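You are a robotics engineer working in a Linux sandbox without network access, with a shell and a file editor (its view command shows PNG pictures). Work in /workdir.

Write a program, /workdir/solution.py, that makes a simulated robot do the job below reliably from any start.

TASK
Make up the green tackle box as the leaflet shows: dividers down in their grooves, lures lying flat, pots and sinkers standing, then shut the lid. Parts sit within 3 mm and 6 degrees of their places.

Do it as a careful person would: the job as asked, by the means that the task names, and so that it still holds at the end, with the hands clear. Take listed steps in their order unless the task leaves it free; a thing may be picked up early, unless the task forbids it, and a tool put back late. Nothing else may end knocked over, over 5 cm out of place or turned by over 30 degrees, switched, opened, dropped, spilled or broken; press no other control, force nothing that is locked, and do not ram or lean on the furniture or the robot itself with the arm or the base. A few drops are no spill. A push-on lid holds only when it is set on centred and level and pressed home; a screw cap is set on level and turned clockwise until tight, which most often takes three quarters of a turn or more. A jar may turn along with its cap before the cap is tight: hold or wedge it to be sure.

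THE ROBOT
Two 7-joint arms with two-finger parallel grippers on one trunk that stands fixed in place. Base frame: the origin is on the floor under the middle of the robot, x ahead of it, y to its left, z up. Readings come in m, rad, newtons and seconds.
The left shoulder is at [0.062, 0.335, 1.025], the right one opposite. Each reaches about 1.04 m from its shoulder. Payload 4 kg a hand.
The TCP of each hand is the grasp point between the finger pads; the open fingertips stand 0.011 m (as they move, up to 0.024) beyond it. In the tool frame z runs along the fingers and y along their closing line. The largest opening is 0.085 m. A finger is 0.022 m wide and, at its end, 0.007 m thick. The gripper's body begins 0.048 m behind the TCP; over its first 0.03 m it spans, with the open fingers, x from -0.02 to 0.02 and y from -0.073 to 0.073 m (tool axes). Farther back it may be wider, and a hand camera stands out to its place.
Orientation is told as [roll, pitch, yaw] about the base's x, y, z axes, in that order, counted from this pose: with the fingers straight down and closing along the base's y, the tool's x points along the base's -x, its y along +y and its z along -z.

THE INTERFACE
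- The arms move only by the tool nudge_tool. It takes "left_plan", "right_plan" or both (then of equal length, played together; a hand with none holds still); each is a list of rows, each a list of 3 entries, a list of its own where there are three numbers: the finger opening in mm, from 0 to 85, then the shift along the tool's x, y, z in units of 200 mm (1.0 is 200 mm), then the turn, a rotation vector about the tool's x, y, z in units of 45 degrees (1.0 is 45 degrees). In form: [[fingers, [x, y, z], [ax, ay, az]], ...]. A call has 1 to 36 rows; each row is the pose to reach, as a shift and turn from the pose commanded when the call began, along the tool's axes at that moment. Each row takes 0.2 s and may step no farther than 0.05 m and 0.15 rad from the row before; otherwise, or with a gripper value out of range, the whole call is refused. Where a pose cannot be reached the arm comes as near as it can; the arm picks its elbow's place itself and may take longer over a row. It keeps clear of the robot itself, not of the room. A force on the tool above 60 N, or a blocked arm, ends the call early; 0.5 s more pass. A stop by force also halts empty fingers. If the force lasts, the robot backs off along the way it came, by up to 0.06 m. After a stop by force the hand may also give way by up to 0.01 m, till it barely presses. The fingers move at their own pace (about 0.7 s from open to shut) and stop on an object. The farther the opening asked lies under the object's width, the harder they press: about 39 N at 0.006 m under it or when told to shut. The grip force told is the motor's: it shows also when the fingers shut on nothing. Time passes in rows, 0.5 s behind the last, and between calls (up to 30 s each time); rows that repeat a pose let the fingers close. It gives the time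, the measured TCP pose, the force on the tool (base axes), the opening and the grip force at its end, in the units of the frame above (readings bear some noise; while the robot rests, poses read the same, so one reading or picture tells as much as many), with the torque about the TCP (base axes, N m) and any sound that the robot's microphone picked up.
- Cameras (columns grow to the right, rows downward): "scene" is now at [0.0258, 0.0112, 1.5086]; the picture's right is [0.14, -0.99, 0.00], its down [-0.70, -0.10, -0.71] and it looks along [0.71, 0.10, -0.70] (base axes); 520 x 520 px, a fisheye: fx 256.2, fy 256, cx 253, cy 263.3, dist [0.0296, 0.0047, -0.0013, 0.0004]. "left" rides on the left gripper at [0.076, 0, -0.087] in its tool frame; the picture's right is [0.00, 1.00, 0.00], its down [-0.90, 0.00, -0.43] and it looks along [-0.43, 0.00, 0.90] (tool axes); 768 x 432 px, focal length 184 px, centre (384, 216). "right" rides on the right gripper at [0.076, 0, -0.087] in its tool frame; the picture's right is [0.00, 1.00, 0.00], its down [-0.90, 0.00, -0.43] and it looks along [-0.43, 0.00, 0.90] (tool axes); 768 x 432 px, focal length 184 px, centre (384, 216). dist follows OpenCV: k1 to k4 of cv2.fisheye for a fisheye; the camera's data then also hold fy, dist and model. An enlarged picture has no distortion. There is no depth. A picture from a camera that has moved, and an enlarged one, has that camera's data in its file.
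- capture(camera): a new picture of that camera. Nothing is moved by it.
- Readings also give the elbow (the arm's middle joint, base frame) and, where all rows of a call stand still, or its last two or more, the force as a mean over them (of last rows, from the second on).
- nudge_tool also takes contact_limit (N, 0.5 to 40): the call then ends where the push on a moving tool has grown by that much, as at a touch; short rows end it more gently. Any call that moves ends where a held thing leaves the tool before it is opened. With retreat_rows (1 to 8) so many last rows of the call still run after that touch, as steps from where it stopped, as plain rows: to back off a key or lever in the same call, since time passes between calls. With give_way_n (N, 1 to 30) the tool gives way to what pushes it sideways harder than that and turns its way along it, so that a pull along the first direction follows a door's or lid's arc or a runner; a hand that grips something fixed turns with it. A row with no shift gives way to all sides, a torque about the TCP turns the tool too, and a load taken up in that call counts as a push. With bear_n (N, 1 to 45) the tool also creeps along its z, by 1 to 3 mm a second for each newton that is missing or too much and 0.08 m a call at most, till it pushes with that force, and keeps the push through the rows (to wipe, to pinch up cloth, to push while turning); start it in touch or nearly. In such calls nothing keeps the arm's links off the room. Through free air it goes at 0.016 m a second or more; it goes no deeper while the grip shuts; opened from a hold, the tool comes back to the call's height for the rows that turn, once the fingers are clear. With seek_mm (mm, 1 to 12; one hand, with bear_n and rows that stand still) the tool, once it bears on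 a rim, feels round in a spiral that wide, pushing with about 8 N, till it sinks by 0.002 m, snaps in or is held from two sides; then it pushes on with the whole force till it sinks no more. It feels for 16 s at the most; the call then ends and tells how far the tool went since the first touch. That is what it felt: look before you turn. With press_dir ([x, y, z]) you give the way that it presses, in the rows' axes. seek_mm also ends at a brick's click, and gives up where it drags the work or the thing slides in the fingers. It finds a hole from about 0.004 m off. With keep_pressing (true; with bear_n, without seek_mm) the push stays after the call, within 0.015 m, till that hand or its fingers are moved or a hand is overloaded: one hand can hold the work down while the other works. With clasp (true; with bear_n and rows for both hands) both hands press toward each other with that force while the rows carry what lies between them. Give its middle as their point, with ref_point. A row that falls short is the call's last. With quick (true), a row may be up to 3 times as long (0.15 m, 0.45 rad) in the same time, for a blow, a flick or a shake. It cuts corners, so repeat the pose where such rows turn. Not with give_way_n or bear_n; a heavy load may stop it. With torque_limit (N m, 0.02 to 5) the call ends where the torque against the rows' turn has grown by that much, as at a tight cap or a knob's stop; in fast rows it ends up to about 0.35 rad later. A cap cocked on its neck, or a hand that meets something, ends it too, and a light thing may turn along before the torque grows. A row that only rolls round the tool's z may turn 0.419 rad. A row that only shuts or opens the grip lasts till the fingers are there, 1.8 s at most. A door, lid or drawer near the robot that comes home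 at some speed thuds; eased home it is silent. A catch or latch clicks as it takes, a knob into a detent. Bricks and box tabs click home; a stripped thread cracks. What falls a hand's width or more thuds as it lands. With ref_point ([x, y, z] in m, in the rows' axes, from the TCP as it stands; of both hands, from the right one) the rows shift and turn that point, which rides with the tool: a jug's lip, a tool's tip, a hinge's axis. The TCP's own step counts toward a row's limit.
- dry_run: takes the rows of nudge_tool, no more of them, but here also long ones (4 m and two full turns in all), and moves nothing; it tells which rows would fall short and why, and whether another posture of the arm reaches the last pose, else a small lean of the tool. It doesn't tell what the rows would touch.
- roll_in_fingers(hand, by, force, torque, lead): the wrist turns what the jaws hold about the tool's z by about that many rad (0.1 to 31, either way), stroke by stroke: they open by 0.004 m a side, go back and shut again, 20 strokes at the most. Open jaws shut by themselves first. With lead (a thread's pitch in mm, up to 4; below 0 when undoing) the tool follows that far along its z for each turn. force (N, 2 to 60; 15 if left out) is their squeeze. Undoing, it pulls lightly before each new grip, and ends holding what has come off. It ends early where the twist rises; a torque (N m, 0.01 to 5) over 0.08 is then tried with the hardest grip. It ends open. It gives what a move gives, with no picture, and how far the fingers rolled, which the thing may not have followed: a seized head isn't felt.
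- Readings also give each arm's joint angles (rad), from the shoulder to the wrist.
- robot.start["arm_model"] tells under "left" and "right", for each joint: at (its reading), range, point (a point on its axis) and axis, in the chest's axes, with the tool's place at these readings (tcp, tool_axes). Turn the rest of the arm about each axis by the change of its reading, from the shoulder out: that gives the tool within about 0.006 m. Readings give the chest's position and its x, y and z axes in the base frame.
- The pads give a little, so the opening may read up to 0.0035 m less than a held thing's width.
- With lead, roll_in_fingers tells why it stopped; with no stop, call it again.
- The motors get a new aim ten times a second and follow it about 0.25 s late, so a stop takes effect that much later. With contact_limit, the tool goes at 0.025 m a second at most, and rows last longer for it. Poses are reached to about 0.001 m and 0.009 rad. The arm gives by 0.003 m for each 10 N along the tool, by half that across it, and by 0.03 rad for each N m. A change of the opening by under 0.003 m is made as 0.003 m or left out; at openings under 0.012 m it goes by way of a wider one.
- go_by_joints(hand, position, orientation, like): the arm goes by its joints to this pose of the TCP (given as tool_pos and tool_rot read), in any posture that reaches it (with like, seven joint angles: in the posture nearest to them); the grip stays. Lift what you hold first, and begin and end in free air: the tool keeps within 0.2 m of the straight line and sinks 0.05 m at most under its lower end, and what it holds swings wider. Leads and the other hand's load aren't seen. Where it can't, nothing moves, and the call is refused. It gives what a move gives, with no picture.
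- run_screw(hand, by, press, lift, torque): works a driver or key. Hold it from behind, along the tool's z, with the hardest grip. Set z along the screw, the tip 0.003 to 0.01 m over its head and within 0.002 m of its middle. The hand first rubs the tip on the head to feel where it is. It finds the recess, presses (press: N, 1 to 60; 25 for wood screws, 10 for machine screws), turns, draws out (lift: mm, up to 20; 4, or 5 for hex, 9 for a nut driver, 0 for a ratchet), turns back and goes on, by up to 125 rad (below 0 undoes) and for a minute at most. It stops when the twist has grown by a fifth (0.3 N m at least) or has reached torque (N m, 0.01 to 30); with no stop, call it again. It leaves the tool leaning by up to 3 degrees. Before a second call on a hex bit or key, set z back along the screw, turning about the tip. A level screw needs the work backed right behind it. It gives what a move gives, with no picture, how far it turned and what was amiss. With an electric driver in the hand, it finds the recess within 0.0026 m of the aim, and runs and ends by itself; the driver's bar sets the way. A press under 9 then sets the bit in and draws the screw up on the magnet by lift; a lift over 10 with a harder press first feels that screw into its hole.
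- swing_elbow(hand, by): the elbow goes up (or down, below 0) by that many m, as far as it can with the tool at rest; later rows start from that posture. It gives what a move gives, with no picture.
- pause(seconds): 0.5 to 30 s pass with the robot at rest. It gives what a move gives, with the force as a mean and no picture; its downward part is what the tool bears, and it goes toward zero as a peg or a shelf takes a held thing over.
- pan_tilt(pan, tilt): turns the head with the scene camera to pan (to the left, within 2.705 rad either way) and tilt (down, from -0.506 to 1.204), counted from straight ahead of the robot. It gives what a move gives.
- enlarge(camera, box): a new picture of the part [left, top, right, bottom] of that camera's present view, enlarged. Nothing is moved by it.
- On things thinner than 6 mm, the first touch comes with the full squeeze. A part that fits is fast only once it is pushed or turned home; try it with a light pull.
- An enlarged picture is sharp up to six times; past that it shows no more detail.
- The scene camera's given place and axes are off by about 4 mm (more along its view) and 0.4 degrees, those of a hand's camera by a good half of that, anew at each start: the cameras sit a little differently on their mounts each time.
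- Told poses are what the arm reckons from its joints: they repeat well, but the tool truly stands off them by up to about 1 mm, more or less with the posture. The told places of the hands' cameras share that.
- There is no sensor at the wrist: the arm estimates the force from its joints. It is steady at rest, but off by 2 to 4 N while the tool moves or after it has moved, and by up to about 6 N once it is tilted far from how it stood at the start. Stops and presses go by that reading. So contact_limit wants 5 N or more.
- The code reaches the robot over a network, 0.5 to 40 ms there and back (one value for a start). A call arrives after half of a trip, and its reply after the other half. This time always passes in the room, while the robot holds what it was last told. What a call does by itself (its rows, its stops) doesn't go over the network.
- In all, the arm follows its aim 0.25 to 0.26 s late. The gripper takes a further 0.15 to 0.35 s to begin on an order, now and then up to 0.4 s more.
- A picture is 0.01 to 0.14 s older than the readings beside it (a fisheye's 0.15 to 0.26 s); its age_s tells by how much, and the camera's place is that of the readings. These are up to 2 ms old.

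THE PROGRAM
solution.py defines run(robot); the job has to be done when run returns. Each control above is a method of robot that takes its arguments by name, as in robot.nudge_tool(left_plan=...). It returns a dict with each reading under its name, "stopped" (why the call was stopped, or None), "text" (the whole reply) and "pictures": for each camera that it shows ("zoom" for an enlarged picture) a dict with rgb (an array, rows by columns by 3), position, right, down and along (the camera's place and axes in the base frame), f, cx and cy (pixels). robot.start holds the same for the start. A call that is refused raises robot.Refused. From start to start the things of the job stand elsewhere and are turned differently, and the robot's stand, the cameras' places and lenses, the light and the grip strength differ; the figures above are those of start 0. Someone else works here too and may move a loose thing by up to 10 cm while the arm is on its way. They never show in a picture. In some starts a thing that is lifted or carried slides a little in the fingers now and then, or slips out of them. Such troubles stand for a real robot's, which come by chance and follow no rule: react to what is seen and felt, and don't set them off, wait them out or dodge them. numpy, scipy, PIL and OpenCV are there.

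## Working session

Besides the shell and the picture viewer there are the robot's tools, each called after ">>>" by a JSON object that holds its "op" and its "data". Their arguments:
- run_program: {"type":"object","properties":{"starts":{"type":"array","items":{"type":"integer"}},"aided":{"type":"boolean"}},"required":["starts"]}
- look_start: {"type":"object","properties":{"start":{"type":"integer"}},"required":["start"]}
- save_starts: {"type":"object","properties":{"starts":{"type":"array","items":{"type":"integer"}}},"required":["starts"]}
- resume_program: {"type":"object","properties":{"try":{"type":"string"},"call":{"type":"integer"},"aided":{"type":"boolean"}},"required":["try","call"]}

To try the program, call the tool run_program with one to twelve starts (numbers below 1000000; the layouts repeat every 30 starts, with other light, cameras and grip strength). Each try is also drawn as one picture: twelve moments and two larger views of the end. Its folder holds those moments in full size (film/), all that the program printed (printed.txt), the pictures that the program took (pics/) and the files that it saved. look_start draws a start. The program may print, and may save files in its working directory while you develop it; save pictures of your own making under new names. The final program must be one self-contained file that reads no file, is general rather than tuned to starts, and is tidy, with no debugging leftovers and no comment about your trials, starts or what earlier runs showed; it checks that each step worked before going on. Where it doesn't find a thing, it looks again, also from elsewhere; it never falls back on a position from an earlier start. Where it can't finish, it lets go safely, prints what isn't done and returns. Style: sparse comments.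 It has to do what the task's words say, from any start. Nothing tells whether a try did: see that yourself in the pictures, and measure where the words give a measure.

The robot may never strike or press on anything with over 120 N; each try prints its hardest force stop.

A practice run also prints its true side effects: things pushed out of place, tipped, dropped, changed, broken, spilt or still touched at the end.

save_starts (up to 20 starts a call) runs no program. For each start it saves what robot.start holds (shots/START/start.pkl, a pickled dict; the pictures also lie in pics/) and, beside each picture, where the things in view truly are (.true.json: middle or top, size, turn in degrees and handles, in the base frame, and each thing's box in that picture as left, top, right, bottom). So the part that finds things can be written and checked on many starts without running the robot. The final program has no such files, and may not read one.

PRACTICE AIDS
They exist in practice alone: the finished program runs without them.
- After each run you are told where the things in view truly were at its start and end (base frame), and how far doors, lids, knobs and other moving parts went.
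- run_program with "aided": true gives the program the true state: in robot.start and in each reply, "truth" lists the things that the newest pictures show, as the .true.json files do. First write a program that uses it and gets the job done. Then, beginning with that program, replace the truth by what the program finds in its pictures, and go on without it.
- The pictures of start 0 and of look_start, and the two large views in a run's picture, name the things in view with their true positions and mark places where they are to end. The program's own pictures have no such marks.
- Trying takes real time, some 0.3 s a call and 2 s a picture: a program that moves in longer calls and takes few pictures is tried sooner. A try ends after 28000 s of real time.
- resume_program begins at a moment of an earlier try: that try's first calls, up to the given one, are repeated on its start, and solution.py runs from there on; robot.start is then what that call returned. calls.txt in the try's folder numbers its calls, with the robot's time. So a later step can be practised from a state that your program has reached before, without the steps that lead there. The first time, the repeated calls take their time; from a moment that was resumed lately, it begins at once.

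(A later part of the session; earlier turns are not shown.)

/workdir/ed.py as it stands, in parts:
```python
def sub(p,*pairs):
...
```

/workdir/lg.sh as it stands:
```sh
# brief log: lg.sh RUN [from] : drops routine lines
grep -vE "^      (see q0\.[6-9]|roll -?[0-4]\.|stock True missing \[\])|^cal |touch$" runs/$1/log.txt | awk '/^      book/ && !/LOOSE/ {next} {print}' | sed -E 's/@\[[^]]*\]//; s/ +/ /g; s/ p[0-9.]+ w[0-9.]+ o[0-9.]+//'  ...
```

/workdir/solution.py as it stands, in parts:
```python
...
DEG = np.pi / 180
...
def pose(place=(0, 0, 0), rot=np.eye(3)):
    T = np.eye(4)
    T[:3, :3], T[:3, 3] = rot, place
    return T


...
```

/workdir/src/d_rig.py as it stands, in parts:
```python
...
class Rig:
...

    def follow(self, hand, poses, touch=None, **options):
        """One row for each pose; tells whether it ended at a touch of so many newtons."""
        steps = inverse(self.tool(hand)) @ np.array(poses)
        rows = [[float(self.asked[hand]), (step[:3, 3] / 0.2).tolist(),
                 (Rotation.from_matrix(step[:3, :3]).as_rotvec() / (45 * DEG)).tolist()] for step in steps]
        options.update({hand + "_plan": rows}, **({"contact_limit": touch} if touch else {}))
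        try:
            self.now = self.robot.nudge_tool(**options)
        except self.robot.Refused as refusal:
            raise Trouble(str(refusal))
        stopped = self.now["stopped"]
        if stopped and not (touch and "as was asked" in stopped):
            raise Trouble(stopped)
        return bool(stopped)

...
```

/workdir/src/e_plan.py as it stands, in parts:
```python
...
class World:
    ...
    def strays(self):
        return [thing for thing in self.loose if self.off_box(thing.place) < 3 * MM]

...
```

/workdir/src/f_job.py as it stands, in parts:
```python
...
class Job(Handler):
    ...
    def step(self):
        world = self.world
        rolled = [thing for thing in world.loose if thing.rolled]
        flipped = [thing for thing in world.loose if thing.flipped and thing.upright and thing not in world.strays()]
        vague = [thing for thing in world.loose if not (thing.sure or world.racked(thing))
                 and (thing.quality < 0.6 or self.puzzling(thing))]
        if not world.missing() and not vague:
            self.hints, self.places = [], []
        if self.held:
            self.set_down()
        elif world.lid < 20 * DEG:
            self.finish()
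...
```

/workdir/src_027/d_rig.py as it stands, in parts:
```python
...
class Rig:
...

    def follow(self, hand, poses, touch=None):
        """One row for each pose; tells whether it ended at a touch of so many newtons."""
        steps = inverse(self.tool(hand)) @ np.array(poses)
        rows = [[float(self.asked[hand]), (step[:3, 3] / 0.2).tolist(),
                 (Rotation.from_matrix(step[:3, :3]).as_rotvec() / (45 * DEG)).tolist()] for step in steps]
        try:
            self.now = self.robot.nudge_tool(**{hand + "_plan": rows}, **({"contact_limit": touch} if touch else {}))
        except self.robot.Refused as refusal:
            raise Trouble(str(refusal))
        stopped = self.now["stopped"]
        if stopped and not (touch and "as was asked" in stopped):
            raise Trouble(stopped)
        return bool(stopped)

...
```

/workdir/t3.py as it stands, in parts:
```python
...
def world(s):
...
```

```bash
cd /workdir; sed -n 296,316p src/f_job.py; cat src/bb_things.py; cat src/cd_stray.py
```

```text
            self.see_rack()
        views = [self.see(thing, (8 if thing.sure or self.world.racked(thing) else 22) * MM, 15 * DEG)]
        if not self.planner.fits(thing, stance):
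            return self.count("look", thing.kind, 12)
        self.rig.approach(self.hand, shifted(thing.T @ stance.hold.tool, 0.35 * stance.lift))
        views.append(self.see(thing, 3 * MM, 3 * DEG))
        if thing.kind.form == "lure" and thing.kind not in self.faces:
            self.faces[thing.kind] = [speckles(thing, view, self.world.screens(thing)) for view in views]
        thing.sure = False
        self.pinch(thing.T, stance)
        self.world.loose.remove(thing)
        self.held, self.hold = Thing(thing.kind, inverse(self.tool()) @ thing.T), stance.hold
        self.grasp, self.held.flipped = self.rig.width(self.hand), thing.flipped
        self.leave()

    def count(self, what, which, most):
        self.tries[what, which] += 1
        if self.tries[what, which] > most:
            raise Stuck(f"too many tries to {what}")

    def holding(self):


# ---------------------------------------------------------------- the things (sizes in mm)

# A shape is a list of convex pieces: points, and the mix of colours that drops across their outline.
ANY, BRIGHT, GREEN = np.zeros(3), np.ones(3) / 3, np.array([-0.5, 1.0, 0.0])
FLOOR, RIM, ROW, PITCH = 4.0, 34.0, 29.5, 24.0
HINGE = np.array([0, 62.5, 34.5]) * MM
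LID_LENGTH, LID_STOP = 123.0, 125 * DEG
LURE_PROFILE = np.array([(0.1, -0.5), (0.6, -0.27), (0.92, -0.04), (1, 0.17), (0.88, 0.34), (0.56, 0.46), (0.14, 0.5)])


def corners(x, y, z):
    return grid(np.atleast_1d(x), np.atleast_1d(y), np.atleast_1d(z)) * MM


def lathe(profile):
    angle = np.arange(36) * 10 * DEG
    return np.vstack([np.stack([r * np.cos(angle), r * np.sin(angle), z + 0 * angle], 1) for r, z in profile]) * MM


def groove(number):
    return -120 + PITCH * number


WALLS = [((-123, 123), (-60.5, -57.5)), ((-123, 123), (57.5, 60.5)), ((-120, 120), (-1.5, 1.5)),
         ((-123, -120), (-57.5, 57.5)), ((120, 123), (-57.5, 57.5)), ((22.5, 25.5), (1.5, 57.5))]
BOX_SHAPE = [(corners(x, y, RIM), GREEN) for x, y in WALLS]
BOX_BODY = np.array([block((-123, 123), (-60, 60), (0, FLOOR))] + [block(x, y, (0, RIM)) for x, y in WALLS]
                    + [block((groove(k) - 3.45, groove(k) + 3.45), y, (0, RIM))
                       for k in range(1, 10) for y in ((-57.5, -54.5), (-4.5, 4.5), (54.5, 57.5))])
BOX_OUTSIDE = block((-123, 123), (-61, 64), (0, RIM))
LID_FRAME = [((-123, -119), (-LID_LENGTH, -2)), ((119, 123), (-LID_LENGTH, -2)), ((-123, 123), (-LID_LENGTH, -119))]
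LID_SHAPE = ([(corners(x, y, (-0.5, 2.5)), np.array([-1.0, 1.0, 0.0])) for x, y in LID_FRAME]
             + [(corners((-22, 22), (-132, -120), (-8, 3)), np.array([1.0, 0.0, -1.0]))])
LID_OPAQUE = np.array([block(x, y, (-0.5, 2.5)) for x, y in LID_FRAME] + [block((-22, 22), (-133, -118), (-9, 4))])
LID_BODY = np.array([block((-123, 123), (-60, 0), (-0.5, 3), 1), block((-122, 122), (1 - LID_LENGTH, -60), (-0.5, 3), 4),
                     block((-22, 22), (-133, -118), (-9, 4), 4)])
RACK_SLOTS = [pose((0.034 * (k - 2.5), 0, 6 * MM)) for k in range(6)]
RACK_SHAPE = [(corners((-98, 98), (-22, 22), (0, 16)), np.array([1.0, 0.0, -1.0]))]
RACK_BODY = np.array([block((-98, 98), (-22, 22), (0, 6))]
                     + [block(np.clip([x - 12, x + 12], -98, 98), (-22, 22), (0, 16)) for x in range(-102, 103, 34)])
CARD_SIZE, CARD_LEAN = (420, 300), pose(rot=turn(Y * 29 * DEG))
CARD_SHAPE = [(apply(CARD_LEAN, corners(0, (-210, 210), (0, 300))), BRIGHT)]
CARD_BODY = np.vstack([placed(CARD_LEAN, block((0, 10), (-210, 210), (0, 300), 8)),
                       block((140, 200), (-210, 210), (0, 262), 8), block((70, 140), (-210, 210), (0, 125), 8)])


class Kind:
    """One sort of part. It stands on its origin; a lure's head is at +x, a divider is thin along x."""

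    def __init__(self, name, form, shape, body, width, hue=None):
        self.name, self.form, self.shape, self.width, self.hue = name, form, shape, width, hue
        self.body = np.array(body)
        self.cloud = np.vstack([cloud for cloud, _ in shape])
        self.middle = (self.cloud.min(0) + self.cloud.max(0)) / 2
        self.height = self.cloud[:, 2].max()
        self.round = form in ("pot", "sinker")
        fall, axis = {"divider": (90, 1.25), "pot": (90, 14), "sinker": (101, 7.3), "lure": (0, 0)}[form]
        tipped = turn(Y * fall * DEG)
        self.fallen = pose(Z * axis * MM - tipped @ self.middle, tipped) if fall else None
        self.flip = pose(self.middle) @ pose(rot=turn(X * np.pi)) @ pose(-self.middle)
        self.rests = [(pose(), 0)] + [(self.fallen, 0.02)] * bool(fall) + [(self.flip, 0.05)] * (form == "pot")


def divider():
    """Its two lower corners are cut, to lead it into the grooves."""
    tops = [corners((-1.25, 1.25), y, 29.5) for y in (-27.5, 27.5)]
    cuts = [np.vstack([corners((-1.25, 1.25), s * 25.2, 0), corners((-1.25, 1.25), s * 27.5, 2.3)]) for s in (-1, 1)]
    shape = [(np.vstack(tops), BRIGHT), (np.vstack(tops + cuts), ANY)] + [(piece, ANY) for piece in tops + cuts]
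    return Kind("divider", "divider", shape, [block((-1.25, 1.25), (-27.5, 27.5), (0.5, 29.5))], 2.5, (25, 65))


def lure(name, length, width, height, cue, hue):
    cloud = lathe(LURE_PROFILE)[:, [2, 0, 1]] * [length + 1.5, width / 2, height / 2] + Z * (height / 2 - 0.2) * MM
    body = [block((-length / 2, 0), (-0.42 * width, 0.42 * width), (1, height - 1)),
            block((0, length / 2), (-width / 2, width / 2), (0.5, height))]
    return Kind(name, "lure", [(cloud, np.array(cue))], body, width, hue)


def pot(name, cue, hue):
    shape = [(lathe([(14, 19), (14, 25), (13.3, 26)]), np.array(cue)), (lathe([(12.6, 0), (13, 1), (13.2, 19), (14, 25)]), ANY)]
    return Kind(name, "pot", shape, [block((-12, 12), (-12, 12), (0.5, 26))], 28, hue)


DIVIDER = divider()
SINKER = Kind("sinker", "sinker",
              [(lathe([(8, 0), (8, 7), (7.6, 11), (6.6, 16), (5.4, 19.5), (4.1, 22)]), ANY), (lathe([(4.1, 22)]), BRIGHT)],
              [block((-7, 7), (-7, 7), (0.5, 22))], 14)
POPPER = lure("white popper", 78, 22, 17, (1, 0, 0), None)
CRANK = lure("orange crank", 54, 24, 17, (0.8, 0, -0.5), (12, 64))
MINNOW = lure("green minnow", 78, 20, 16, (0, 0.8, -0.5), (58, 120))
RED = pot("red bead pot", (1, -1, 0), (-20, 14))
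YELLOW = pot("yellow shot pot", (0.5, 0.5, -1), (42, 68))
BLUE = pot("blue swivel pot", (-1, 0, 1), (195, 240))
KINDS = (DIVIDER, POPPER, CRANK, MINNOW, RED, YELLOW, BLUE, SINKER)

# The leaflet: kind, row (+1 at the hinge) and the groove number at the part's middle.
LEAFLET = [(DIVIDER, 1, 4), (DIVIDER, 1, 8), (DIVIDER, 1, 9), (DIVIDER, -1, 1), (DIVIDER, -1, 3), (DIVIDER, -1, 6),
           (CRANK, -1, 4.5), (POPPER, -1, 8), (MINNOW, 1, 2),
           (YELLOW, 1, 5), (BLUE, 1, 7), (RED, -1, 2), (SINKER, 1, 8.5), (SINKER, 1, 9.53), (SINKER, -1, 0.47)]
STAGES = (range(6), range(6, 9), range(9, 15))


class Thing:
    """A part and its pose. It is sure once a hand's camera has seen it there.

    A lure may be rolled off its flat (None until that is known), or flipped: not showing its upper side.
    """

    def __init__(self, kind, T, quality=0.0, sure=False):
        self.kind, self.T, self.quality, self.sure = kind, T, quality, sure
        self.rolled, self.flipped = None, False

    @property
    def place(self):
        return apply(self.T, self.kind.middle)

    @property
    def tilt(self):
        return np.arccos(np.clip(self.T[2, 2], -1, 1))

    @property
    def upright(self):
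        return self.tilt < 2 * DEG

    @property
    def fit(self):
        """Whether it can go into its seat the way up it is."""
        return self.upright and not self.flipped

    def around(self, margin):
        """The corners of a box that holds it with a margin."""
        return apply(self.T, grid(*zip(self.kind.cloud.min(0) - margin, self.kind.cloud.max(0) + margin)))


def lid_pose(box, angle):
    return box @ pose(HINGE, turn(-X * angle))


# ---------------------------------------------------------------- finding what has fallen

class Sight:
    """A hand's view at half size, with the depth of everything that is known to be in it."""

    def __init__(self, view, world):
        self.view, self.log, self.marks = view, view.log[::2, ::2], []
        size = self.log.shape[:2]
        pixels = grid(*map(np.arange, size))[:, ::-1].reshape(size + (2,)) * 2
        self.rays = np.dstack([(pixels - view.centre) / view.f, np.ones(size)]) @ view.camera[:3, :3].T
        lid = lid_pose(world.box, world.lid)
        table, box, rack = map(self.render, (world.floors()[:1], placed(world.box, BOX_BODY), world.rack_body()))
        covers = [placed(thing.T, thing.kind.body) for thing in world.things()] + [view.blockers, placed(lid, LID_OPAQUE)]
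        cover = ndimage.minimum_filter(self.render(np.vstack(covers + [placed(card, CARD_BODY[0]) for card in world.cards])), 5)
        self.depth = np.min([table, box, rack, cover], axis=0)
        self.covered = cover <= self.depth
        self.in_box, self.on_rack = box < 9, ndimage.binary_dilation(rack < 9, iterations=2)
        self.veiled = self.render(placed(lid, LID_BODY)) < self.depth
        self.bare = ~(self.covered | self.in_box | self.on_rack | self.veiled)

    def render(self, blocks):
        depth = np.full(self.rays.shape[:2], 9, np.float32)
        for b in blocks:
            pixels = np.clip(self.view.project(ends(b)) / 2, 0, 1000).astype(int)
            window = np.s_[pixels[:, 1].min():pixels[:, 1].max() + 2, pixels[:, 0].min():pixels[:, 0].max() + 2]
            rays = self.rays[window]
            depth[window] = np.minimum(depth[window], depths(self.view.eye, rays.reshape(-1, 3), b[None]).reshape(rays.shape[:2]))
        return depth

    def evidence(self, kind, grey):
        """One mask for each of the kind's patterns."""
        c, wide = Colours(self.log - grey, int(self.view.f / 22) * 2 + 1), int(self.view.f / 130) + 1
        green = c.chroma * np.cos((c.hue - 150) * DEG)
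        dull = green < (0.4 * np.median(green[self.in_box]) if self.in_box.any() else 0)
        metal = (ndimage.binary_erosion(self.in_box) & dull
                 | ~ndimage.binary_dilation(self.in_box, iterations=2 * wide) & (np.abs(c.local) > 0.15)) & (c.chroma < 0.13)
        tan = c.coloured(38, 80, 0.1) & (c.chroma < 0.55)
        if kind is SINKER:
            brass = c.coloured(0, 65, 0.14)
            large = ndimage.binary_dilation(ndimage.binary_erosion(brass, iterations=wide), iterations=2 * wide)
            return [metal, ndimage.binary_dilation(brass & ~large)]
        if kind is DIVIDER:
            return [tan]
        if kind is POPPER:
            return [(c.light > 0.2) & (c.local > 0.08) & (c.chroma < 0.16), ndimage.binary_fill_holes(c.coloured(*RED.hue, 0.25))]
        vivid = ndimage.binary_fill_holes(c.coloured(*kind.hue, np.where(self.veiled, 0.15, 0.3 if kind.round else 0.45)))
        return [vivid] + {RED: [c.coloured(60, 110, 0.1) & (c.local > 0.15)], YELLOW: [metal], BLUE: [tan]}.get(kind, [])

    def mark(self, kind, grey):
        """Maps how much each pixel speaks for a kind, or against it. Glare tells nothing."""
        doubtful = self.covered | self.on_rack & (kind in (CRANK, YELLOW))
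        glare = self.log.min(2) > np.log(180)
        for marked in map(ndimage.binary_closing, self.evidence(kind, grey)):
            inward = ndimage.distance_transform_edt(marked) - ndimage.distance_transform_edt(~marked)
            marks = np.clip(0.2 + inward * 200 / self.view.f, glare - 1.0, np.where(doubtful, 0.1, 1))
            self.marks.append(marks.astype(np.float32))

    def votes(self, points, pattern=0):
        """The marks at points (sets, points, 3), and which of the points nothing known hides."""
        pixels = (self.view.project(points) / 2).astype(np.float32)
        depth = cv2.remap(self.depth, pixels, None, cv2.INTER_NEAREST)
        seen = ((points - self.view.eye) @ self.view.camera[:3, 2] < depth + MM) & (depth > 0)
        return cv2.remap(self.marks[pattern], pixels, None, cv2.INTER_LINEAR), seen


@functools.cache
def skin(kind, count=200):
    """Points spread evenly over a part, their normals, and the area of each in square mm."""
    hull, random = ConvexHull(kind.cloud), np.random.default_rng(0)
    triangles = kind.cloud[hull.simplices]
    areas = np.linalg.norm(np.cross(*(triangles[:, 1:] - triangles[:, :1]).transpose(1, 0, 2)), axis=1)
    chosen = random.choice(len(areas), 30 * count, p=areas / areas.sum())
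    points, normals = (random.dirichlet([1, 1, 1], len(chosen))[:, None] @ triangles[chosen])[:, 0], hull.equations[chosen, :3]
    raised, spread, gaps = points + 3 * MM * normals, [], np.full(len(points), np.inf)
    for _ in range(count):
        spread.append(gaps.argmax())
        gaps = np.minimum(gaps, np.linalg.norm(raised - raised[spread[-1]], axis=1))
    return points[spread], normals[spread], hull.area / MM ** 2 / count


def patterns(kind):
    """The pieces of skin that show each of a part's colours."""
    points, normals, area = skin(kind)
    x, _, z = points.T / MM
    groups = [(x < 20, 1), (x > 22, 1)] if kind is POPPER else [(z > 19, 1), (z < 19, 0.3)] if kind.form == "pot" else [(z > -1, 1)]
    ring = (np.tile(25 * MM * Z, (6, 1)), np.vstack([np.eye(3), -np.eye(3)]), 25)
    return [(points[group], normals[group], area * weight) for group, weight in groups] + [ring] * (kind is SINKER)


def support(kind, poses, sights, fixed):
    """The area by which the pictures speak for each pose, and its share of all that would show.

    A pose that floats or sticks in something counts less. A sinker's sides mirror the box, and don't count.
    """
    total, whole, turned = 0, 1, poses[:, :3, :3].transpose(0, 2, 1)
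    for number, (points, normals, area) in enumerate(patterns(kind)):
        points, normals = points @ turned + poses[:, None, :3, 3], normals @ turned
        for sight in sights:
            marks, seen = sight.votes(points, number)
            toward = unit(sight.view.eye - poses[:, :3, 3])[..., None]
            shown = area * seen * np.maximum(normals @ toward, 0)[..., 0]
            if kind is SINKER and not number:
                shown *= (normals @ (toward + Z[:, None]))[..., 0] > 1.2
            total, whole = total + (marks * shown).sum(1), whole + shown.sum(1)
    gaps = outside(skin(kind)[0][:60] @ turned + poses[:, None, :3, 3], fixed).min(2, initial=0.03) / MM
    total -= whole * (0.03 * np.maximum(-gaps - 0.5, 0).sum(1).clip(0, 25) + 0.04 * np.maximum(gaps.min(1) - 3, 0))
    return total / len(sights), total / whole


def climb(kind, poses, sights, fixed, free, random):
    """The best supported pose near any of the poses; unless it is free, it only moves on the level."""
    for size in (7, 4.5, 3, 2, 1.3, 0.8):
        best = poses[np.argsort(-support(kind, poses, sights, fixed)[0])[:16]]
        poses = best[random.integers(len(best), size=400)] @ pose(kind.middle)
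        steps = size * MM * random.normal(size=(400, 6)) * random.uniform(size=(400, 1)) * [1, 1, free, free, free, 1]
        poses[:, :3, :3] = turn(steps[:, 3:] / np.linalg.norm(kind.cloud[0] - kind.middle)) @ poses[:, :3, :3]
        poses[:, :3, 3] += steps[:, :3]
        poses = np.vstack([best, poses @ pose(-kind.middle)])
    return poses[support(kind, poses, sights, fixed)[0].argmax()]


def clumps(sights, place, reach):
    """Groups of points round a place at which the pictures agree on one of the colours; the largest of each."""
    axes = [np.arange(-reach, reach, 3 * MM)] * 2 + [np.arange(2, 62, 3) * MM]
    points = (grid(*axes) + [*place[:2], TABLE]).reshape(len(axes[0]), -1, 3)
    for pattern, most in zip(range(len(sights[0].marks)), (4, 2)):
        votes = np.array([marks * seen for marks, seen in (sight.votes(points, pattern) for sight in sights)])
        agreed = (votes > 0.5).sum(0) - (votes < -0.5).sum(0) >= 2
        labels = ndimage.label(agreed.reshape([len(axis) for axis in axes]), np.ones((3, 3, 3)))[0].reshape(agreed.shape)
        sizes = np.bincount(labels[agreed], minlength=1)
        yield from (points[labels == label] for label in np.argsort(-sizes)[:most] if sizes[label] >= 4)


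def scattered(kind, clump, rest, floor, random):
    """Many poses in a clump: at rest on the floor, or, with no rest given, lying anyhow."""
    spots = clump[random.integers(len(clump), size=1500)] + random.normal(size=(1500, 3)) * 5 * MM
    poses = np.tile(np.eye(4), (len(spots), 1, 1))
    if rest is None:
        poses[:, :3, :3], poses[:, :3, 3] = Rotation.random(len(spots), random).as_matrix(), spots
        return poses @ pose(-kind.middle)
    poses[:, :3, :3], poses[:, :3, 3] = turn(np.outer(random.uniform(0, 7, len(spots)), Z)), spots * [1, 1, 0] + floor * Z
    return poses @ rest


def polish(kind, T, views, screens):
    """Fits the outline of a thing that lies anyhow, from a pose that is nearly right."""
    axes = T[:3, {"divider": [0, 1, 2], "lure": [1, 2]}.get(kind.form, [0, 1])].T
    swings = [np.concatenate([np.cross(axis, -T[:3, :3] @ kind.middle), axis]) * 6 * DEG for axis in axes]
    return fit(T, [(view, kind.shape) for view in views], shifts(2 * MM, X, Y, Z) + swings, screens)


def readings(kind, clump, sights, world):
    """The ways in which a part may lie in a clump, each with the price of believing it."""
    middle, random = clump.mean(0), np.random.default_rng(0)
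    views, screens, floor = [sight.view for sight in sights], [world.screens()], world.floor_under(middle)
    fixed = np.vstack([world.floors(), world.parts()])
    fixed = fixed[outside(middle, fixed) < (0.03 if kind.round else 0.06)]
    for rest, price in kind.rests + [(None, 0.1 if kind is DIVIDER else 0.17)]:
        free = rest is None
        T = climb(kind, scattered(kind, clump, rest, floor, random), sights, fixed, free, random)
        trials = [T] if support(kind, T[None], sights, fixed)[1] > 0.1 else []
        if trials and kind is not DIVIDER and (kind.form == "lure" or abs(T[2, 2]) < 0.9):
            length, centre = T[:3, 2 if kind.round else 0], pose(apply(T, kind.middle))
            about = pose(rot=turn(np.pi * (unit(Z - length * length[2]) if free else Z)))
            trials.append(climb(kind, (centre @ about @ inverse(centre) @ T)[None], sights, fixed, free, random))
        for T in trials:
            T, quality = polish(kind, T, views, screens) if free else refit(Thing(kind, T), views, 2.5 * MM, 8 * DEG, screens)
            area, share = np.ravel(support(kind, T[None], sights, fixed))
            thing = Thing(kind, levelled(kind, T), quality, True)
            needless = free and kind is not DIVIDER and any(
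                abs(thing.place[2] - floor - other.place[2]) < 4.5 * MM and abs(thing.tilt - other.tilt) < 16 * DEG
                for other in (Thing(kind, rest) for rest, _ in kind.rests))
            if quality > 0.42 and share > 0.12 and area > (35 if kind.round else 110):
                yield thing, area, price + 0.2 * needless - 0.4 * share


def levelled(kind, T):
    """A lure's outline hardly tells its roll, so it is taken to lie as flat as it can."""
    rolls = [turn(X * a * DEG) for a in range(0, 360, 3)] * (kind.form == "lure")
    return max([T] + [T @ pose(kind.middle, R) @ pose(-kind.middle) for R in rolls], key=lambda T: T[2, 2])


def righted(divider, views, screens):
    """A divider's pose or the flipped one: whichever has the cut corners where the pictures show them."""
    def shown(T):
        T, _ = fit(T, [(view, DIVIDER.shape) for view in views], shifts(MM, X, Y, Z) + turns(2 * DEG, X, Y, Z), screens)
        return fit(T, [(view, DIVIDER.shape[2:]) for view in views], shifts(0.02 * MM, X), screens)[1]

    return max(divider.T, divider.T @ DIVIDER.flip, key=shown)


def locate(kind, views, place, reach, world):
    """The parts of a kind that may lie near a place, in whatever way they have fallen; the likeliest first."""
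    sights, found = [Sight(view, world) for view in views], []
    grey = np.median(np.vstack([sight.log[sight.bare] for sight in sights] + [sights[0].log[0]]), axis=0)
    for sight in sights:
        sight.mark(kind, grey)
    for clump in clumps(sights, place, reach):
        found += readings(kind, clump, sights, world)

    def belief(thing, area, price):
        return thing.quality - price + 0.6 * area / max(a for other, a, _ in found if np.linalg.norm(other.place - thing.place) < 0.03)

    return [thing for thing, _, _ in sorted(found, key=lambda f: -belief(*f))]
```

```bash
cd /workdir; ls runs | tail -5; W=150 sh lg.sh 037_start8 | head -60; sed -n 112,126p runs/037_start8/calls.txt | cut -c1-260; cat src/b_arm.py
```

```text
036_start21
036_start8
037_start16
037_start5
037_start8
[11 14s] survey
 stock True missing ['green minnow'] lid 125 whi0.82 ora0.76 red0.85 yel0.49 blu0.82 sin0.87 sin0.82 sin0.60
[20 17s] take white popper left p-0.0 w22 o39 lean0
DROPPED white popper [25]
[39 53s] survey
 stock True missing ['green minnow'] lid 125 whi0.89 ora0.80 red0.85 yel0.49 blu0.82 sin0.87 sin0.82 sin0.57
[46 57s] confirm white popper
 locate white popper [ 91. -171. 8.] t0 q0.70 err [-1. -1. 0.] t25 2.1s
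 like0.30 like0.32 like0.22 like0.21 like0.71 like0.58 like0.54 like0.75[57 81s] confirm yellow shot pot
 locate yellow shot pot [ -54. -422. 13.] t0 q0.80 err [-1. 1. 0.] t0 4.7s
[66 102s] confirm sinker
 locate sinker [-149. -221. 11.] t0 q0.68 err [ 1. -0. -2.] t0 1.5s
[77 134s] search [ 0.568 -0.074 0.75 ]
 locate green minnow -
[86 158s] inspect
 locate green minnow [ 82. 159. 8.] t0 q0.62 err [-0. 0. -0.] t3 1.6s
 locate green minnow [ 82. 159. 8.] t0 q0.73 err [-0. -0. -0.] t3 1.3s
RESULT white popper [25] 205.4
[107 205s] take green minnow left lean40
 [119 223s] the left forearm leant on something, up to 12 N
 [120 224s] the left forearm leant on something, up to 13 N
 [121 225s] the left forearm leant on something, up to 13 N
 [122 226s] the left forearm leant on something, up to 24 N
DROPPED green minnow [76]
[125 228s] survey
[132 231s] confirm green minnow
 locate green minnow [ 5. 244. 9.] t10 q0.66 err [-1. -2. 1.] t76 1.7s
 like0.18 like0.11 like0.13 like0.17 like0.18 like0.14 like0.17 like0.13RESULT green minnow [76] 262.2
[145 262s] take orange crank left p-0.3 w24 o41 lean0
DROPPED orange crank [3]
[162 287s] survey
[169 290s] confirm orange crank
 locate orange crank [173. 213. 9.] t0 q0.69 err [0. 0. 0.] t3 1.3s
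 like0.79 like0.73 like0.57 like0.81 like0.69 like0.68 like0.51 like0.70RESULT orange crank [3] 323.6
Traceback (most recent call last):
 File "solution.py", line 2491, in run
 main(robot); report(robot,JOBS[-1])
 ~~~~^^^^^^^
 File "solution.py", line 2515, in main
 m=job.planner.relay(lure)
 File "solution.py", line 1458, in relay
 return self.move(thing, self.rests(thing), packing_holds(thing.kind) + all_holds(thing.kind))
 ~~~~~~~~~~^^^^^^^
 File "solution.py", line 1509, in rests
 ways = [pose()] + [kind.flip] * thing.flipped
 ~~~~~~~~~~~~^~~~~~~~~~~~~~~
TypeError: can't multiply sequence by non-int of type 'numpy.bool'

112 213.1 s enlarge
113 214.1 s nudge_tool
114 215.5 s nudge_tool
115 217.4 s nudge_tool
116 218.7 s nudge_tool
117 219.8 s nudge_tool
118 221.3 s go_by_joints
119 222.6 s nudge_tool
120 223.7 s nudge_tool
121 225.0 s nudge_tool
122 226.3 s nudge_tool
123 226.3 s capture
124 227.1 s nudge_tool
125 227.8 s nudge_tool
126 231.2 s go_by_joints


# ---------------------------------------------------------------- the arms

PARKED = np.array([0.0, 0.0, 0.0, 1.45, 0.0, 1.6, 0.0])


def tip_depth(opening):
    """How far the fingertips stand beyond the TCP; both in mm."""
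    return float(np.interp(opening, [0, 10, 30, 50, 70, 85], [24.4, 24.3, 23.4, 20.9, 16.3, 10.7]))


def gripper(opening):
    w, tip = opening / 2, tip_depth(opening)
    out, back = (np.interp(opening, [0, 10, 30, 50, 85], at) for at in ([56, 58, 60.5, 63, 63], [64, 67, 72, 77, 88]))
    parts = []
    for s in (-1, 1):
        outer, inner = rods(np.array([[0, s * (w + 24.5), tip - 50], [0, s * (w + 7), tip - 44]]) * MM,
                            np.array([[0, s * out, -back], [0, s * 13.2, -78]]) * MM, 6.2 * MM)
        outer[3], inner[3] = 7.5 * MM, 13.5 * MM
        parts += [block((-11, 11), (s * w, s * (w + 6.5)), (tip - 37.5, tip)),
                  block((-7.5, 7.5), (s * w, s * (w + 13)), (tip - 48, tip - 6)),
                  block((-7.5, 7.5), (s * w, s * (w + 21)), (tip - 50, tip - 34)), outer, inner]
    return np.array(parts + [
        block((-8, 8), (-out, out), (-90, -back), 6.5),
        block((-38, 38), (-42, 42), (-240, -85), 2),
        block((-20, 20), (-42, 42), (-85, -68), 2),
        block((-54, -30), (-30, 30), (-121, -78), 3),
        block((63, 97), (-16, 16), (-116, -79), 3),
        block((0, 75), (-46, 46), (-176, -123), 3)])


class Chain:
    """Kinematics of one arm, for many postures at once."""

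    def __init__(self, start, hand):
        model = start["arm_model"][hand]
        axes, chest = np.array(start["chest axes"]), np.array(start["chest position"])
        self.zero, self.limits = np.array(model["at"]), np.array(model["range"])
        self.points = np.array(model["point"]) @ axes + chest
        self.axes = unit(np.array(model["axis"]) @ axes)
        self.tool = pose(np.array(model["tcp"]) @ axes + chest, (np.array(model["tool_axes"]) @ axes).T)
        self.skews = [np.cross(np.eye(3), axis) for axis in self.axes]

    def forward(self, q):
        """Tool poses, joint points and joint axes."""
        q = np.atleast_2d(q) - self.zero
        R, t = np.tile(np.eye(3), (len(q), 1, 1)), np.zeros((len(q), 3))
        points, axes = [], []
        for K, point, axis, angle in zip(self.skews, self.points, self.axes, q.T[..., None, None]):
            points.append(R @ point + t)
            axes.append(R @ axis)
            R = R @ (np.eye(3) + np.sin(angle) * K + (1 - np.cos(angle)) * (K @ K))
            t = points[-1] - R @ point
        T = np.tile(np.eye(4), (len(q), 1, 1))
        T[:, :3, :3], T[:, :3, 3] = R, t
        return T @ self.tool, np.stack(points, 1), np.stack(axes, 1)

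    def solve(self, T, swivel, guess=None):
        """Postures for the poses T with the third joint at swivel, and whether each is sound."""
        place, pointing = T[:, :3, 3], T[:, :3, 2]
        if guess is None:
            q = np.tile([0, 0.7, 0, 1.4, 0, 1.1, 0.0], (len(T), 1))
            wrist = place - 0.31 * pointing - self.points[1]
            q[:, 0] = self.axes[0, 2] * np.arctan2(wrist[:, 1], wrist[:, 0]) + 0.5 * swivel
        else:
            q = guess.copy()
        q[:, 2] = swivel
        free = [0, 1, 3, 4, 5]
        for _ in range(14 if guess is None else 6):
            now, points, axes = self.forward(q)
            z = now[:, None, :3, 2]
            miss = np.hstack([place - now[:, :3, 3], 0.3 * np.cross(z[:, 0], pointing)])
            J = np.concatenate([np.cross(axes, now[:, None, :3, 3] - points),
                                0.3 * (axes - z * (axes * z).sum(2, keepdims=True))], 2)[:, free]
            step = np.linalg.solve(J @ J.transpose(0, 2, 1) + 1e-4 * np.eye(5), J @ miss[..., None])[..., 0]
            q[:, free] += step * np.minimum(1, 0.5 / (np.abs(step).max(1, keepdims=True) + 1e-9))
            q[:, 3] = np.maximum(q[:, 3], 0.15)
        have, want = now[:, :3, 0], T[:, :3, 0]
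        q[:, 6] += np.arctan2((np.cross(have, want) * axes[:, 6]).sum(1), (have * want).sum(1))
        q[:, 6] = (q[:, 6] + np.pi) % (2 * np.pi) - np.pi
        inside = ((q > self.limits[:, 0] + 0.08) & (q < self.limits[:, 1] - 0.08)).all(1)
        return q, inside & (np.linalg.norm(miss, axis=1) < 1.5 * MM)

    def links(self, q):
        T, points, _ = self.forward(q)
        flange = T[:, :3, 3] - 0.2 * T[:, :3, 2]
        line = np.stack([points[:, 1], points[:, 3], points[:, 5], flange], 1)
        return T, rods(line[:, :-1], line[:, 1:], 0.052)
```

```bash
cd /workdir; W=150 sh lg.sh 037_start16 | head -40; grep -n -A8 "take green" runs/037_start16/log.txt | head -20;  W=150 sh lg.sh 037_start5 | head -50
```

```text
[11 14s] survey
[20 17s] take white popper left p-0.3 w22 o39 lean0
DROPPED white popper [172]
[42 55s] survey
[49 58s] confirm white popper
 locate white popper [ 71. -215. 8.] t0 q0.69 err [-1. 0. 0.] t172 2.2s
 like0.18 like0.13 like0.15 like0.18 like0.16 like0.15 like0.19 like0.19[59 85s] turn_over white popper
[59 85s] flatten white popper
[66 102s] turn_over white popper
[66 102s] take white popper left lean60
[81 124s] put left lean54
[90 145s] confirm white popper tilt114
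 locate white popper [ 105. -140. 8.] t0 q0.71 err [-0. 0. 0.] t25 2.1s
 like0.67 like0.36 like0.55 like0.83 like0.57 like0.36 like0.46 like0.75RESULT white popper [25] 175.4
[102 175s] take green minnow left p-0.4 w20 o37 lean0
trouble the green minnow isn't where it was
[109 185s] survey
RESULT green minnow [25] 192.3
[118 192s] take orange crank left lean12
DROPPED orange crank [3]
[138 224s] survey
[145 226s] confirm orange crank
 locate orange crank [ 254. -211. 8.] t0 q0.65 err [ 1. -0. 0.] t3 1.2s
 like0.75 like0.93 like0.55 like0.58 like0.60 like0.79 like0.47 like0.50RESULT orange crank [3] 259.8
Traceback (most recent call last):
 File "solution.py", line 2491, in run
 main(robot); report(robot,JOBS[-1])
 ~~~~^^^^^^^
 File "solution.py", line 2515, in main
 m=job.planner.relay(lure)
 File "solution.py", line 1458, in relay
 return self.move(thing, self.rests(thing), packing_holds(thing.kind) + all_holds(thing.kind))
 ~~~~~~~~~~^^^^^^^
 File "solution.py", line 1509, in rests
 ways = [pose()] + [kind.flip] * thing.flipped
 ~~~~~~~~~~~~^~~~~~~~~~~~~~~
TypeError: can't multiply sequence by non-int of type 'numpy.bool'

26:[102 175s] take green minnow@[0.493 0.26  0.748] left p-0.4 w20 o37 lean0
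27-      see q0.84 [0.9 0.6] t3
28-trouble the green minnow isn't where it was
29-[109 185s] survey
30-      stock True missing [] lid 125 whi0.71 ora0.88 gre0.85 red0.88 yel0.85 blu0.86 sin0.83 sin0.80 sin0.67
31-RESULT green minnow [25] 192.3
32-[118 192s] take orange crank@[0.492 0.42  0.748] left p0.2 w24 o41 lean12
33-      see q0.83 [-0.1  0.3] t3
34-      see q0.65 [-0.3  0.1] t3
[11 14s] survey
[20 18s] take white popper left p-0.2 w22 o39 lean0
DROPPED white popper [128]
[42 67s] survey
[49 71s] confirm white popper
 locate white popper [ 119. -149. 8.] t0 q0.67 err [ 0. 0. -2.] t128 2.3s
 like0.20 like0.23 like0.16 like0.20 like0.18 like0.21 like0.17 like0.19[60 95s] turn_over white popper
[60 95s] flatten white popper
 roll -28.0
[82 129s] confirm white popper
 locate white popper [ 131. -142. 8.] t0 q0.78 err [ 1. -1. 0.] t172 2.2s
 like0.14 like0.11 like0.13 like0.12 like0.14 like0.12 like0.17 like0.12[92 148s] turn_over white popper
[92 148s] flatten white popper
[99 171s] turn_over white popper
[99 171s] take white popper right lean61
[114 188s] put right lean55
[125 210s] confirm white popper tilt114
 locate white popper [ 96. -190. 8.] t0 q0.75 err [-1. 0. 0.] t25 3.0s
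 like0.72 like0.61 like0.42 like0.57 like0.72 like0.54 like0.33 like0.54RESULT white popper [25] 236.1
[137 236s] take green minnow left lean0
DROPPED green minnow [163]
[161 263s] survey
[168 266s] confirm green minnow
 locate green minnow [143. 219. 8.] t0 q0.62 err [ 1. -2. -0.] t163 1.3s
 like0.20 like0.23 like0.22 like0.22 like0.22 like0.19 like0.29 like0.20[179 292s] turn_over green minnow
[179 292s] flatten green minnow
 see q0.51 [ 1.4 -2.3] t163
 roll 21.8
[202 315s] confirm green minnow
 locate green minnow [140. 219. 8.] t0 q0.58 err [ 0. -1. -0.] t171 1.4s
 like0.21 like0.22 like0.16 like0.32 like0.16 like0.15 like0.17 like0.30[212 334s] turn_over green minnow
[212 334s] flatten green minnow
[219 356s] turn_over green minnow
[219 356s] fetch green minnow
Traceback (most recent call last):
 File "solution.py", line 2491, in run
 main(robot); report(robot,JOBS[-1])
 ~~~~^^^^^^^
 File "solution.py", line 2527, in main
 upset=False; job.step()
 ~~~~~~~~^^
 File "solution.py", line 2481, in step
 return _step(self)
 File "solution.py", line 2191, in step
 self.turn_over(flipped[0])
 ~~~~~~~~~~~~~~^^^^^^^^^^^^
 File "solution.py", line 2438, in g
 r=f(self,*a,**k)
 File "solution.py", line 2304, in turn_over
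 self.fetch(lure)
```

```bash
cd /workdir; cat > /tmp/e.py <<'EOF'
from ed import sub
sub('src/e_plan.py',("ways = [pose()] + [kind.flip] * thing.flipped","ways = [pose(), kind.flip] if thing.flipped else [pose()]"))
sub('src/f_job.py',("if thing.flipped and thing.upright and thing not in world.strays()]","if thing.flipped and thing.tilt < 15 * DEG and thing not in world.strays()]"))
sub('src/d_rig.py',("def follow(self, hand, poses, touch=None, **options):","def follow(self, hand, poses, touch=None):"),
("""        options.update({hand + "_plan": rows}, **({"contact_limit": touch} if touch else {}))
        try:
            self.now = self.robot.nudge_tool(**options)""","""        try:
            self.now = self.robot.nudge_tool(**{hand + "_plan": rows}, **({"contact_limit": touch} if touch else {}))"""))
EOF
PYTHONPATH=. python /tmp/e.py; grep -n "follow(" src/*.py; sh b.sh exp/dev.py; python -c "import ast;ast.parse(open('solution.py').read())"
```

```text
src/d_rig.py:41:    def follow(self, hand, poses, touch=None):
src/d_rig.py:61:        return self.follow(hand, [pose(start[:3, 3] + way * s, turn(spin * s) @ start[:3, :3])
src/d_rig.py:83:        self.follow(hand, [self.tool(hand)])
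src/f_job.py:473:        rig.follow(hand, path[1:])
```

>>> {"op": "run_program", "data": {"starts": [120,121,122,123,124,125], "aided": true}}

```text
start 120: the program ran to its end; ended at 985 s after 690 calls; force stops 0; side effects: none; picture: runs/038_start120/film.png
truly, at the start (base frame, m): green tackle box middle [0.657, 0.118, 0.757], turned -129.0 degrees; box divider middle [0.477, 0.464, 0.761], turned -98.0 degrees; box divider middle [0.473, 0.43, 0.761], turned -98.0 degrees; box divider middle [0.468, 0.397, 0.761], turned -98.0 degrees; box divider middle [0.463, 0.363, 0.761], turned -98.0 degrees; box divider middle [0.459, 0.329, 0.761], turned -98.0 degrees; box divider middle [0.454, 0.296, 0.761], turned -98.0 degrees; green minnow lure middle [0.586, 0.338, 0.748], turned -15.0 degrees; white popper lure middle [0.591, 0.497, 0.748], turned -42.0 degrees; orange crank lure middle [0.676, 0.458, 0.748], turned 148.0 degrees; yellow shot pot middle [0.708, -0.285, 0.753], turned -88.0 degrees; blue swivel pot middle [0.699, -0.2, 0.753], turned 10.0 degrees; red bead pot middle [0.566, -0.145, 0.753], turned -104.0 degrees; bell sinker middle [0.462, 0.075, 0.753], turned 171.0 degrees; bell sinker middle [0.455, -0.043, 0.753], turned 18.0 degrees; bell sinker middle [0.581, -0.07, 0.753], turned 3.0 degrees
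truly, at the end (base frame, m):

start 121: the program ran to its end; ended at 1095 s after 783 calls; force stops 0; side effects: none; picture: runs/038_start121/film.png
truly, at the start (base frame, m): green tackle box middle [0.587, 0.087, 0.757], turned -86.0 degrees; box divider middle [0.401, 0.455, 0.761], turned -73.0 degrees; box divider middle [0.411, 0.422, 0.761], turned -73.0 degrees; box divider middle [0.421, 0.39, 0.761], turned -73.0 degrees; box divider middle [0.431, 0.358, 0.761], turned -73.0 degrees; box divider middle [0.442, 0.325, 0.761], turned -73.0 degrees; box divider middle [0.452, 0.293, 0.761], turned -73.0 degrees; green minnow lure middle [0.439, 0.173, 0.748], turned 144.0 degrees; white popper lure middle [0.624, 0.279, 0.748], turned 89.0 degrees; orange crank lure middle [0.605, 0.482, 0.748], turned 121.0 degrees; yellow shot pot middle [0.764, -0.03, 0.753], turned 116.0 degrees; blue swivel pot middle [0.626, -0.321, 0.753], turned 155.0 degrees; red bead pot middle [0.698, 0.079, 0.753], turned -2.0 degrees; bell sinker middle [0.445, 0.09, 0.753], turned -84.0 degrees; bell sinker middle [0.627, -0.26, 0.753], turned -31.0 degrees; bell sinker middle [0.626, -0.074, 0.753], turned -127.0 degrees
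truly, at the end (base frame, m): green tackle box middle [0.587, 0.087, 0.757], turned -87.0 degrees; box divider middle [0.559, 0.061, 0.759], turned -87.0 degrees; box divider middle [0.555, 0.133, 0.759], turned -87.0 degrees; box divider middle [0.553, 0.181, 0.759], turned -87.0 degrees; box divider middle [0.622, -0.007, 0.759], turned 93.0 degrees; box divider middle [0.621, 0.017, 0.759], turned 93.0 degrees; box divider middle [0.616, 0.112, 0.759], turned 93.0 degrees; green minnow lure middle [0.613, 0.159, 0.752], turned 91.0 degrees; white popper lure middle [0.562, 0.013, 0.752], turned 90.0 degrees; orange crank lure middle [0.557, 0.099, 0.752], turned 95.0 degrees; yellow shot pot middle [0.617, 0.088, 0.757], turned 99.0 degrees; blue swivel pot middle [0.62, 0.041, 0.757], turned -89.0 degrees; red bead pot middle [0.554, 0.157, 0.757], turned -127.0 degrees; bell sinker middle [0.621, 0.004, 0.757], turned -43.0 degrees; bell sinker middle [0.623, -0.022, 0.757], turned 59.0 degrees; bell sinker middle [0.552, 0.194, 0.757], turned -134.0 degrees

start 122: the program ran to its end; ended at 1435 s after 841 calls; force stops 0; side effects: none; picture: runs/038_start122/film.png
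truly, at the start (base frame, m): green tackle box middle [0.656, 0.034, 0.757], turned 32.0 degrees; box divider middle [0.463, 0.284, 0.761], turned -88.0 degrees; box divider middle [0.464, 0.25, 0.761], turned -88.0 degrees; box divider middle [0.465, 0.216, 0.761], turned -88.0 degrees; box divider middle [0.466, 0.182, 0.761], turned -88.0 degrees; box divider middle [0.468, 0.148, 0.761], turned -88.0 degrees; box divider middle [0.469, 0.114, 0.761], turned -88.0 degrees; green minnow lure middle [0.581, 0.288, 0.748], turned -71.0 degrees; white popper lure middle [0.668, 0.397, 0.748], turned -79.0 degrees; orange crank lure middle [0.514, 0.378, 0.748], turned 11.0 degrees; yellow shot pot middle [0.729, -0.177, 0.753], turned -101.0 degrees; blue swivel pot middle [0.599, -0.145, 0.753], turned -121.0 degrees; red bead pot middle [0.738, -0.372, 0.753], turned 35.0 degrees; bell sinker middle [0.536, -0.194, 0.753], turned -71.0 degrees; bell sinker middle [0.492, -0.187, 0.753], turned -102.0 degrees; bell sinker middle [0.765, -0.326, 0.753], turned 90.0 degrees
truly, at the end (base frame, m): green tackle box middle [0.614, 0.034, 0.757], turned 31.0 degrees; box divider middle [0.681, 0.109, 0.759], turned -149.0 degrees; box divider middle [0.66, 0.097, 0.759], turned -149.0 degrees; box divider middle [0.578, 0.047, 0.759], turned -149.0 degrees; box divider middle [0.547, -0.041, 0.759], turned 31.0 degrees; box divider middle [0.589, -0.017, 0.759], turned 31.0 degrees; box divider middle [0.65, 0.021, 0.759], turned 31.0 degrees; green minnow lure middle [0.537, 0.022, 0.752], turned -149.0 degrees; white popper lure middle [0.69, 0.046, 0.752], turned -149.0 degrees; orange crank lure middle [0.62, 0.002, 0.752], turned 31.0 degrees; yellow shot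 pot middle [0.599, 0.059, 0.757], turned -52.0 degrees; blue swivel pot middle [0.64, 0.083, 0.757], turned -77.0 degrees; red bead pot middle [0.568, -0.028, 0.757], turned -17.0 degrees; bell sinker middle [0.764, -0.326, 0.747], turned 123.0 degrees; bell sinker middle [0.671, 0.103, 0.757], turned -60.0 degrees; bell sinker middle [0.747, -0.308, 0.747], turned 21.0 degrees

start 123: the program ran to its end; ended at 1404 s after 882 calls; force stops 0; side effects: none; picture: runs/038_start123/film.png
truly, at the start (base frame, m): green tackle box middle [0.482, -0.056, 0.757], turned -129.0 degrees; box divider middle [0.465, 0.375, 0.761], turned -83.0 degrees; box divider middle [0.469, 0.341, 0.761], turned -83.0 degrees; box divider middle [0.474, 0.308, 0.761], turned -83.0 degrees; box divider middle [0.478, 0.274, 0.761], turned -83.0 degrees; box divider middle [0.482, 0.24, 0.761], turned -83.0 degrees; box divider middle [0.487, 0.207, 0.761], turned -83.0 degrees; green minnow lure middle [0.577, 0.25, 0.748], turned -151.0 degrees; white popper lure middle [0.379, 0.167, 0.748], turned -179.0 degrees; orange crank lure middle [0.388, 0.404, 0.748], turned 93.0 degrees; yellow shot pot middle [0.662, -0.032, 0.753], turned -57.0 degrees; blue swivel pot middle [0.531, -0.29, 0.753], turned 88.0 degrees; red bead pot middle [0.433, -0.307, 0.753], turned -26.0 degrees; bell sinker middle [0.437, -0.248, 0.753], turned -145.0 degrees; bell sinker middle [0.645, 0.016, 0.753], turned 54.0 degrees; bell sinker middle [0.634, -0.251, 0.753], turned -33.0 degrees
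truly, at the end (base frame, m): green tackle box middle [0.484, -0.056, 0.757], turned -130.0 degrees; box divider middle [0.492, 0.0, 0.759], turned -130.0 degrees; box divider middle [0.523, 0.036, 0.759], turned -130.0 degrees; box divider middle [0.445, -0.149, 0.759], turned 50.0 degrees; box divider middle [0.461, -0.131, 0.759], turned 50.0 degrees; box divider middle [0.522, -0.056, 0.759], turned 50.0 degrees; box divider middle [0.446, -0.056, 0.759], turned 50.0 degrees; green minnow lure middle [0.552, -0.019, 0.752], turned -129.0 degrees; white popper lure middle [0.415, -0.093, 0.752], turned 50.0 degrees; orange crank lure middle [0.468, -0.026, 0.752], turned 51.0 degrees; yellow shot pot middle [0.506, -0.074, 0.757], turned 70.0 degrees; blue swivel pot middle [0.476, -0.112, 0.757], turned -36.0 degrees; red bead pot middle [0.509, 0.019, 0.757], turned 140.0 degrees; bell sinker middle [0.437, -0.248, 0.753], turned -145.0 degrees; bell sinker middle [0.645, 0.016, 0.753], turned 54.0 degrees; bell sinker middle [0.634, -0.251, 0.753], turned -33.0 degrees

start 124: the program ran to its end; ended at 1327 s after 1075 calls; force stops 0; side effects: none; picture: runs/038_start124/film.png
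truly, at the start (base frame, m): green tackle box middle [0.381, 0.008, 0.757], turned -71.0 degrees; box divider middle [0.372, 0.383, 0.761], turned -90.0 degrees; box divider middle [0.372, 0.349, 0.761], turned -90.0 degrees; box divider middle [0.372, 0.315, 0.761], turned -90.0 degrees; box divider middle [0.372, 0.281, 0.761], turned -90.0 degrees; box divider middle [0.372, 0.247, 0.761], turned -90.0 degrees; box divider middle [0.372, 0.213, 0.761], turned -90.0 degrees; green minnow lure middle [0.435, 0.231, 0.748], turned 102.0 degrees; white popper lure middle [0.295, 0.34, 0.748], turned 53.0 degrees; orange crank lure middle [0.525, 0.023, 0.748], turned 113.0 degrees; yellow shot pot middle [0.358, -0.381, 0.753], turned -92.0 degrees; blue swivel pot middle [0.542, 0.151, 0.753], turned -153.0 degrees; red bead pot middle [0.634, -0.101, 0.753], turned -64.0 degrees; bell sinker middle [0.54, -0.168, 0.753], turned 93.0 degrees; bell sinker middle [0.44, -0.379, 0.753], turned 111.0 degrees; bell sinker middle [0.473, -0.299, 0.753], turned 154.0 degrees
truly, at the end (base frame, m): green tackle box middle [0.379, -0.036, 0.757], turned -70.0 degrees; box divider middle [0.359, -0.069, 0.759], turned -70.0 degrees; box divider middle [0.319, 0.044, 0.759], turned -70.0 degrees; box divider middle [0.439, -0.117, 0.759], turned 110.0 degrees; box divider middle [0.334, -0.001, 0.759], turned -70.0 degrees; box divider middle [0.431, -0.094, 0.759], turned 110.0 degrees; box divider middle [0.398, -0.003, 0.759], turned 110.0 degrees; green minnow lure middle [0.382, 0.042, 0.752], turned -70.0 degrees; white popper lure middle [0.373, -0.116, 0.752], turned 109.0 degrees; orange crank lure middle [0.346, -0.035, 0.752], turned 110.0 degrees; yellow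 shot pot middle [0.406, -0.027, 0.757], turned 7.0 degrees; blue swivel pot middle [0.423, -0.072, 0.757], turned 146.0 degrees; red bead pot middle [0.326, 0.021, 0.757], turned 5.0 degrees; bell sinker middle [0.434, -0.105, 0.757], turned 88.0 degrees; bell sinker middle [0.499, -0.24, 0.747], turned -74.0 degrees; bell sinker middle [0.444, -0.128, 0.757], turned 157.0 degrees

start 125: the program ran to its end; ended at 4 s after 3 calls; force stops 0; side effects: none; picture: runs/038_start125/film.png
truly, at the start (base frame, m): green tackle box middle [0.507, 0.006, 0.757], turned -7.0 degrees; box divider middle [0.38, 0.426, 0.761], turned -71.0 degrees; box divider middle [0.391, 0.394, 0.761], turned -71.0 degrees; box divider middle [0.402, 0.362, 0.761], turned -71.0 degrees; box divider middle [0.413, 0.329, 0.761], turned -71.0 degrees; box divider middle [0.424, 0.297, 0.761], turned -71.0 degrees; box divider middle [0.434, 0.265, 0.761], turned -71.0 degrees; green minnow lure middle [0.6, 0.219, 0.748], turned 173.0 degrees; white popper lure middle [0.633, 0.329, 0.748], turned -37.0 degrees; orange crank lure middle [0.544, 0.262, 0.748], turned 2.0 degrees; yellow shot pot middle [0.352, -0.223, 0.753], turned 70.0 degrees; blue swivel pot middle [0.447, -0.24, 0.753], turned -115.0 degrees; red bead pot middle [0.458, -0.158, 0.753], turned -8.0 degrees; bell sinker middle [0.465, -0.112, 0.753], turned 170.0 degrees; bell sinker middle [0.435, -0.322, 0.753], turned -124.0 degrees; bell sinker middle [0.359, -0.15, 0.753], turned 1.0 degrees
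truly, at the end (base frame, m): green tackle box middle [0.507, 0.006, 0.757], turned -7.0 degrees; box divider middle [0.38, 0.426, 0.761], turned -71.0 degrees; box divider middle [0.391, 0.394, 0.761], turned -71.0 degrees; box divider middle [0.402, 0.362, 0.761], turned -71.0 degrees; box divider middle [0.413, 0.329, 0.761], turned -71.0 degrees; box divider middle [0.424, 0.297, 0.761], turned -71.0 degrees; box divider middle [0.434, 0.265, 0.761], turned -71.0 degrees; green minnow lure middle [0.6, 0.219, 0.748], turned 173.0 degrees; white popper lure middle [0.633, 0.329, 0.748], turned -37.0 degrees; orange crank lure middle [0.544, 0.262, 0.748], turned 2.0 degrees; yellow shot pot middle [0.352, -0.223, 0.753], turned 70.0 degrees; blue swivel pot middle [0.447, -0.24, 0.753], turned -115.0 degrees; red bead pot middle [0.458, -0.158, 0.753], turned -8.0 degrees; bell sinker middle [0.465, -0.112, 0.753], turned 170.0 degrees; bell sinker middle [0.435, -0.322, 0.753], turned -124.0 degrees; bell sinker middle [0.359, -0.15, 0.753], turned 1.0 degrees
```

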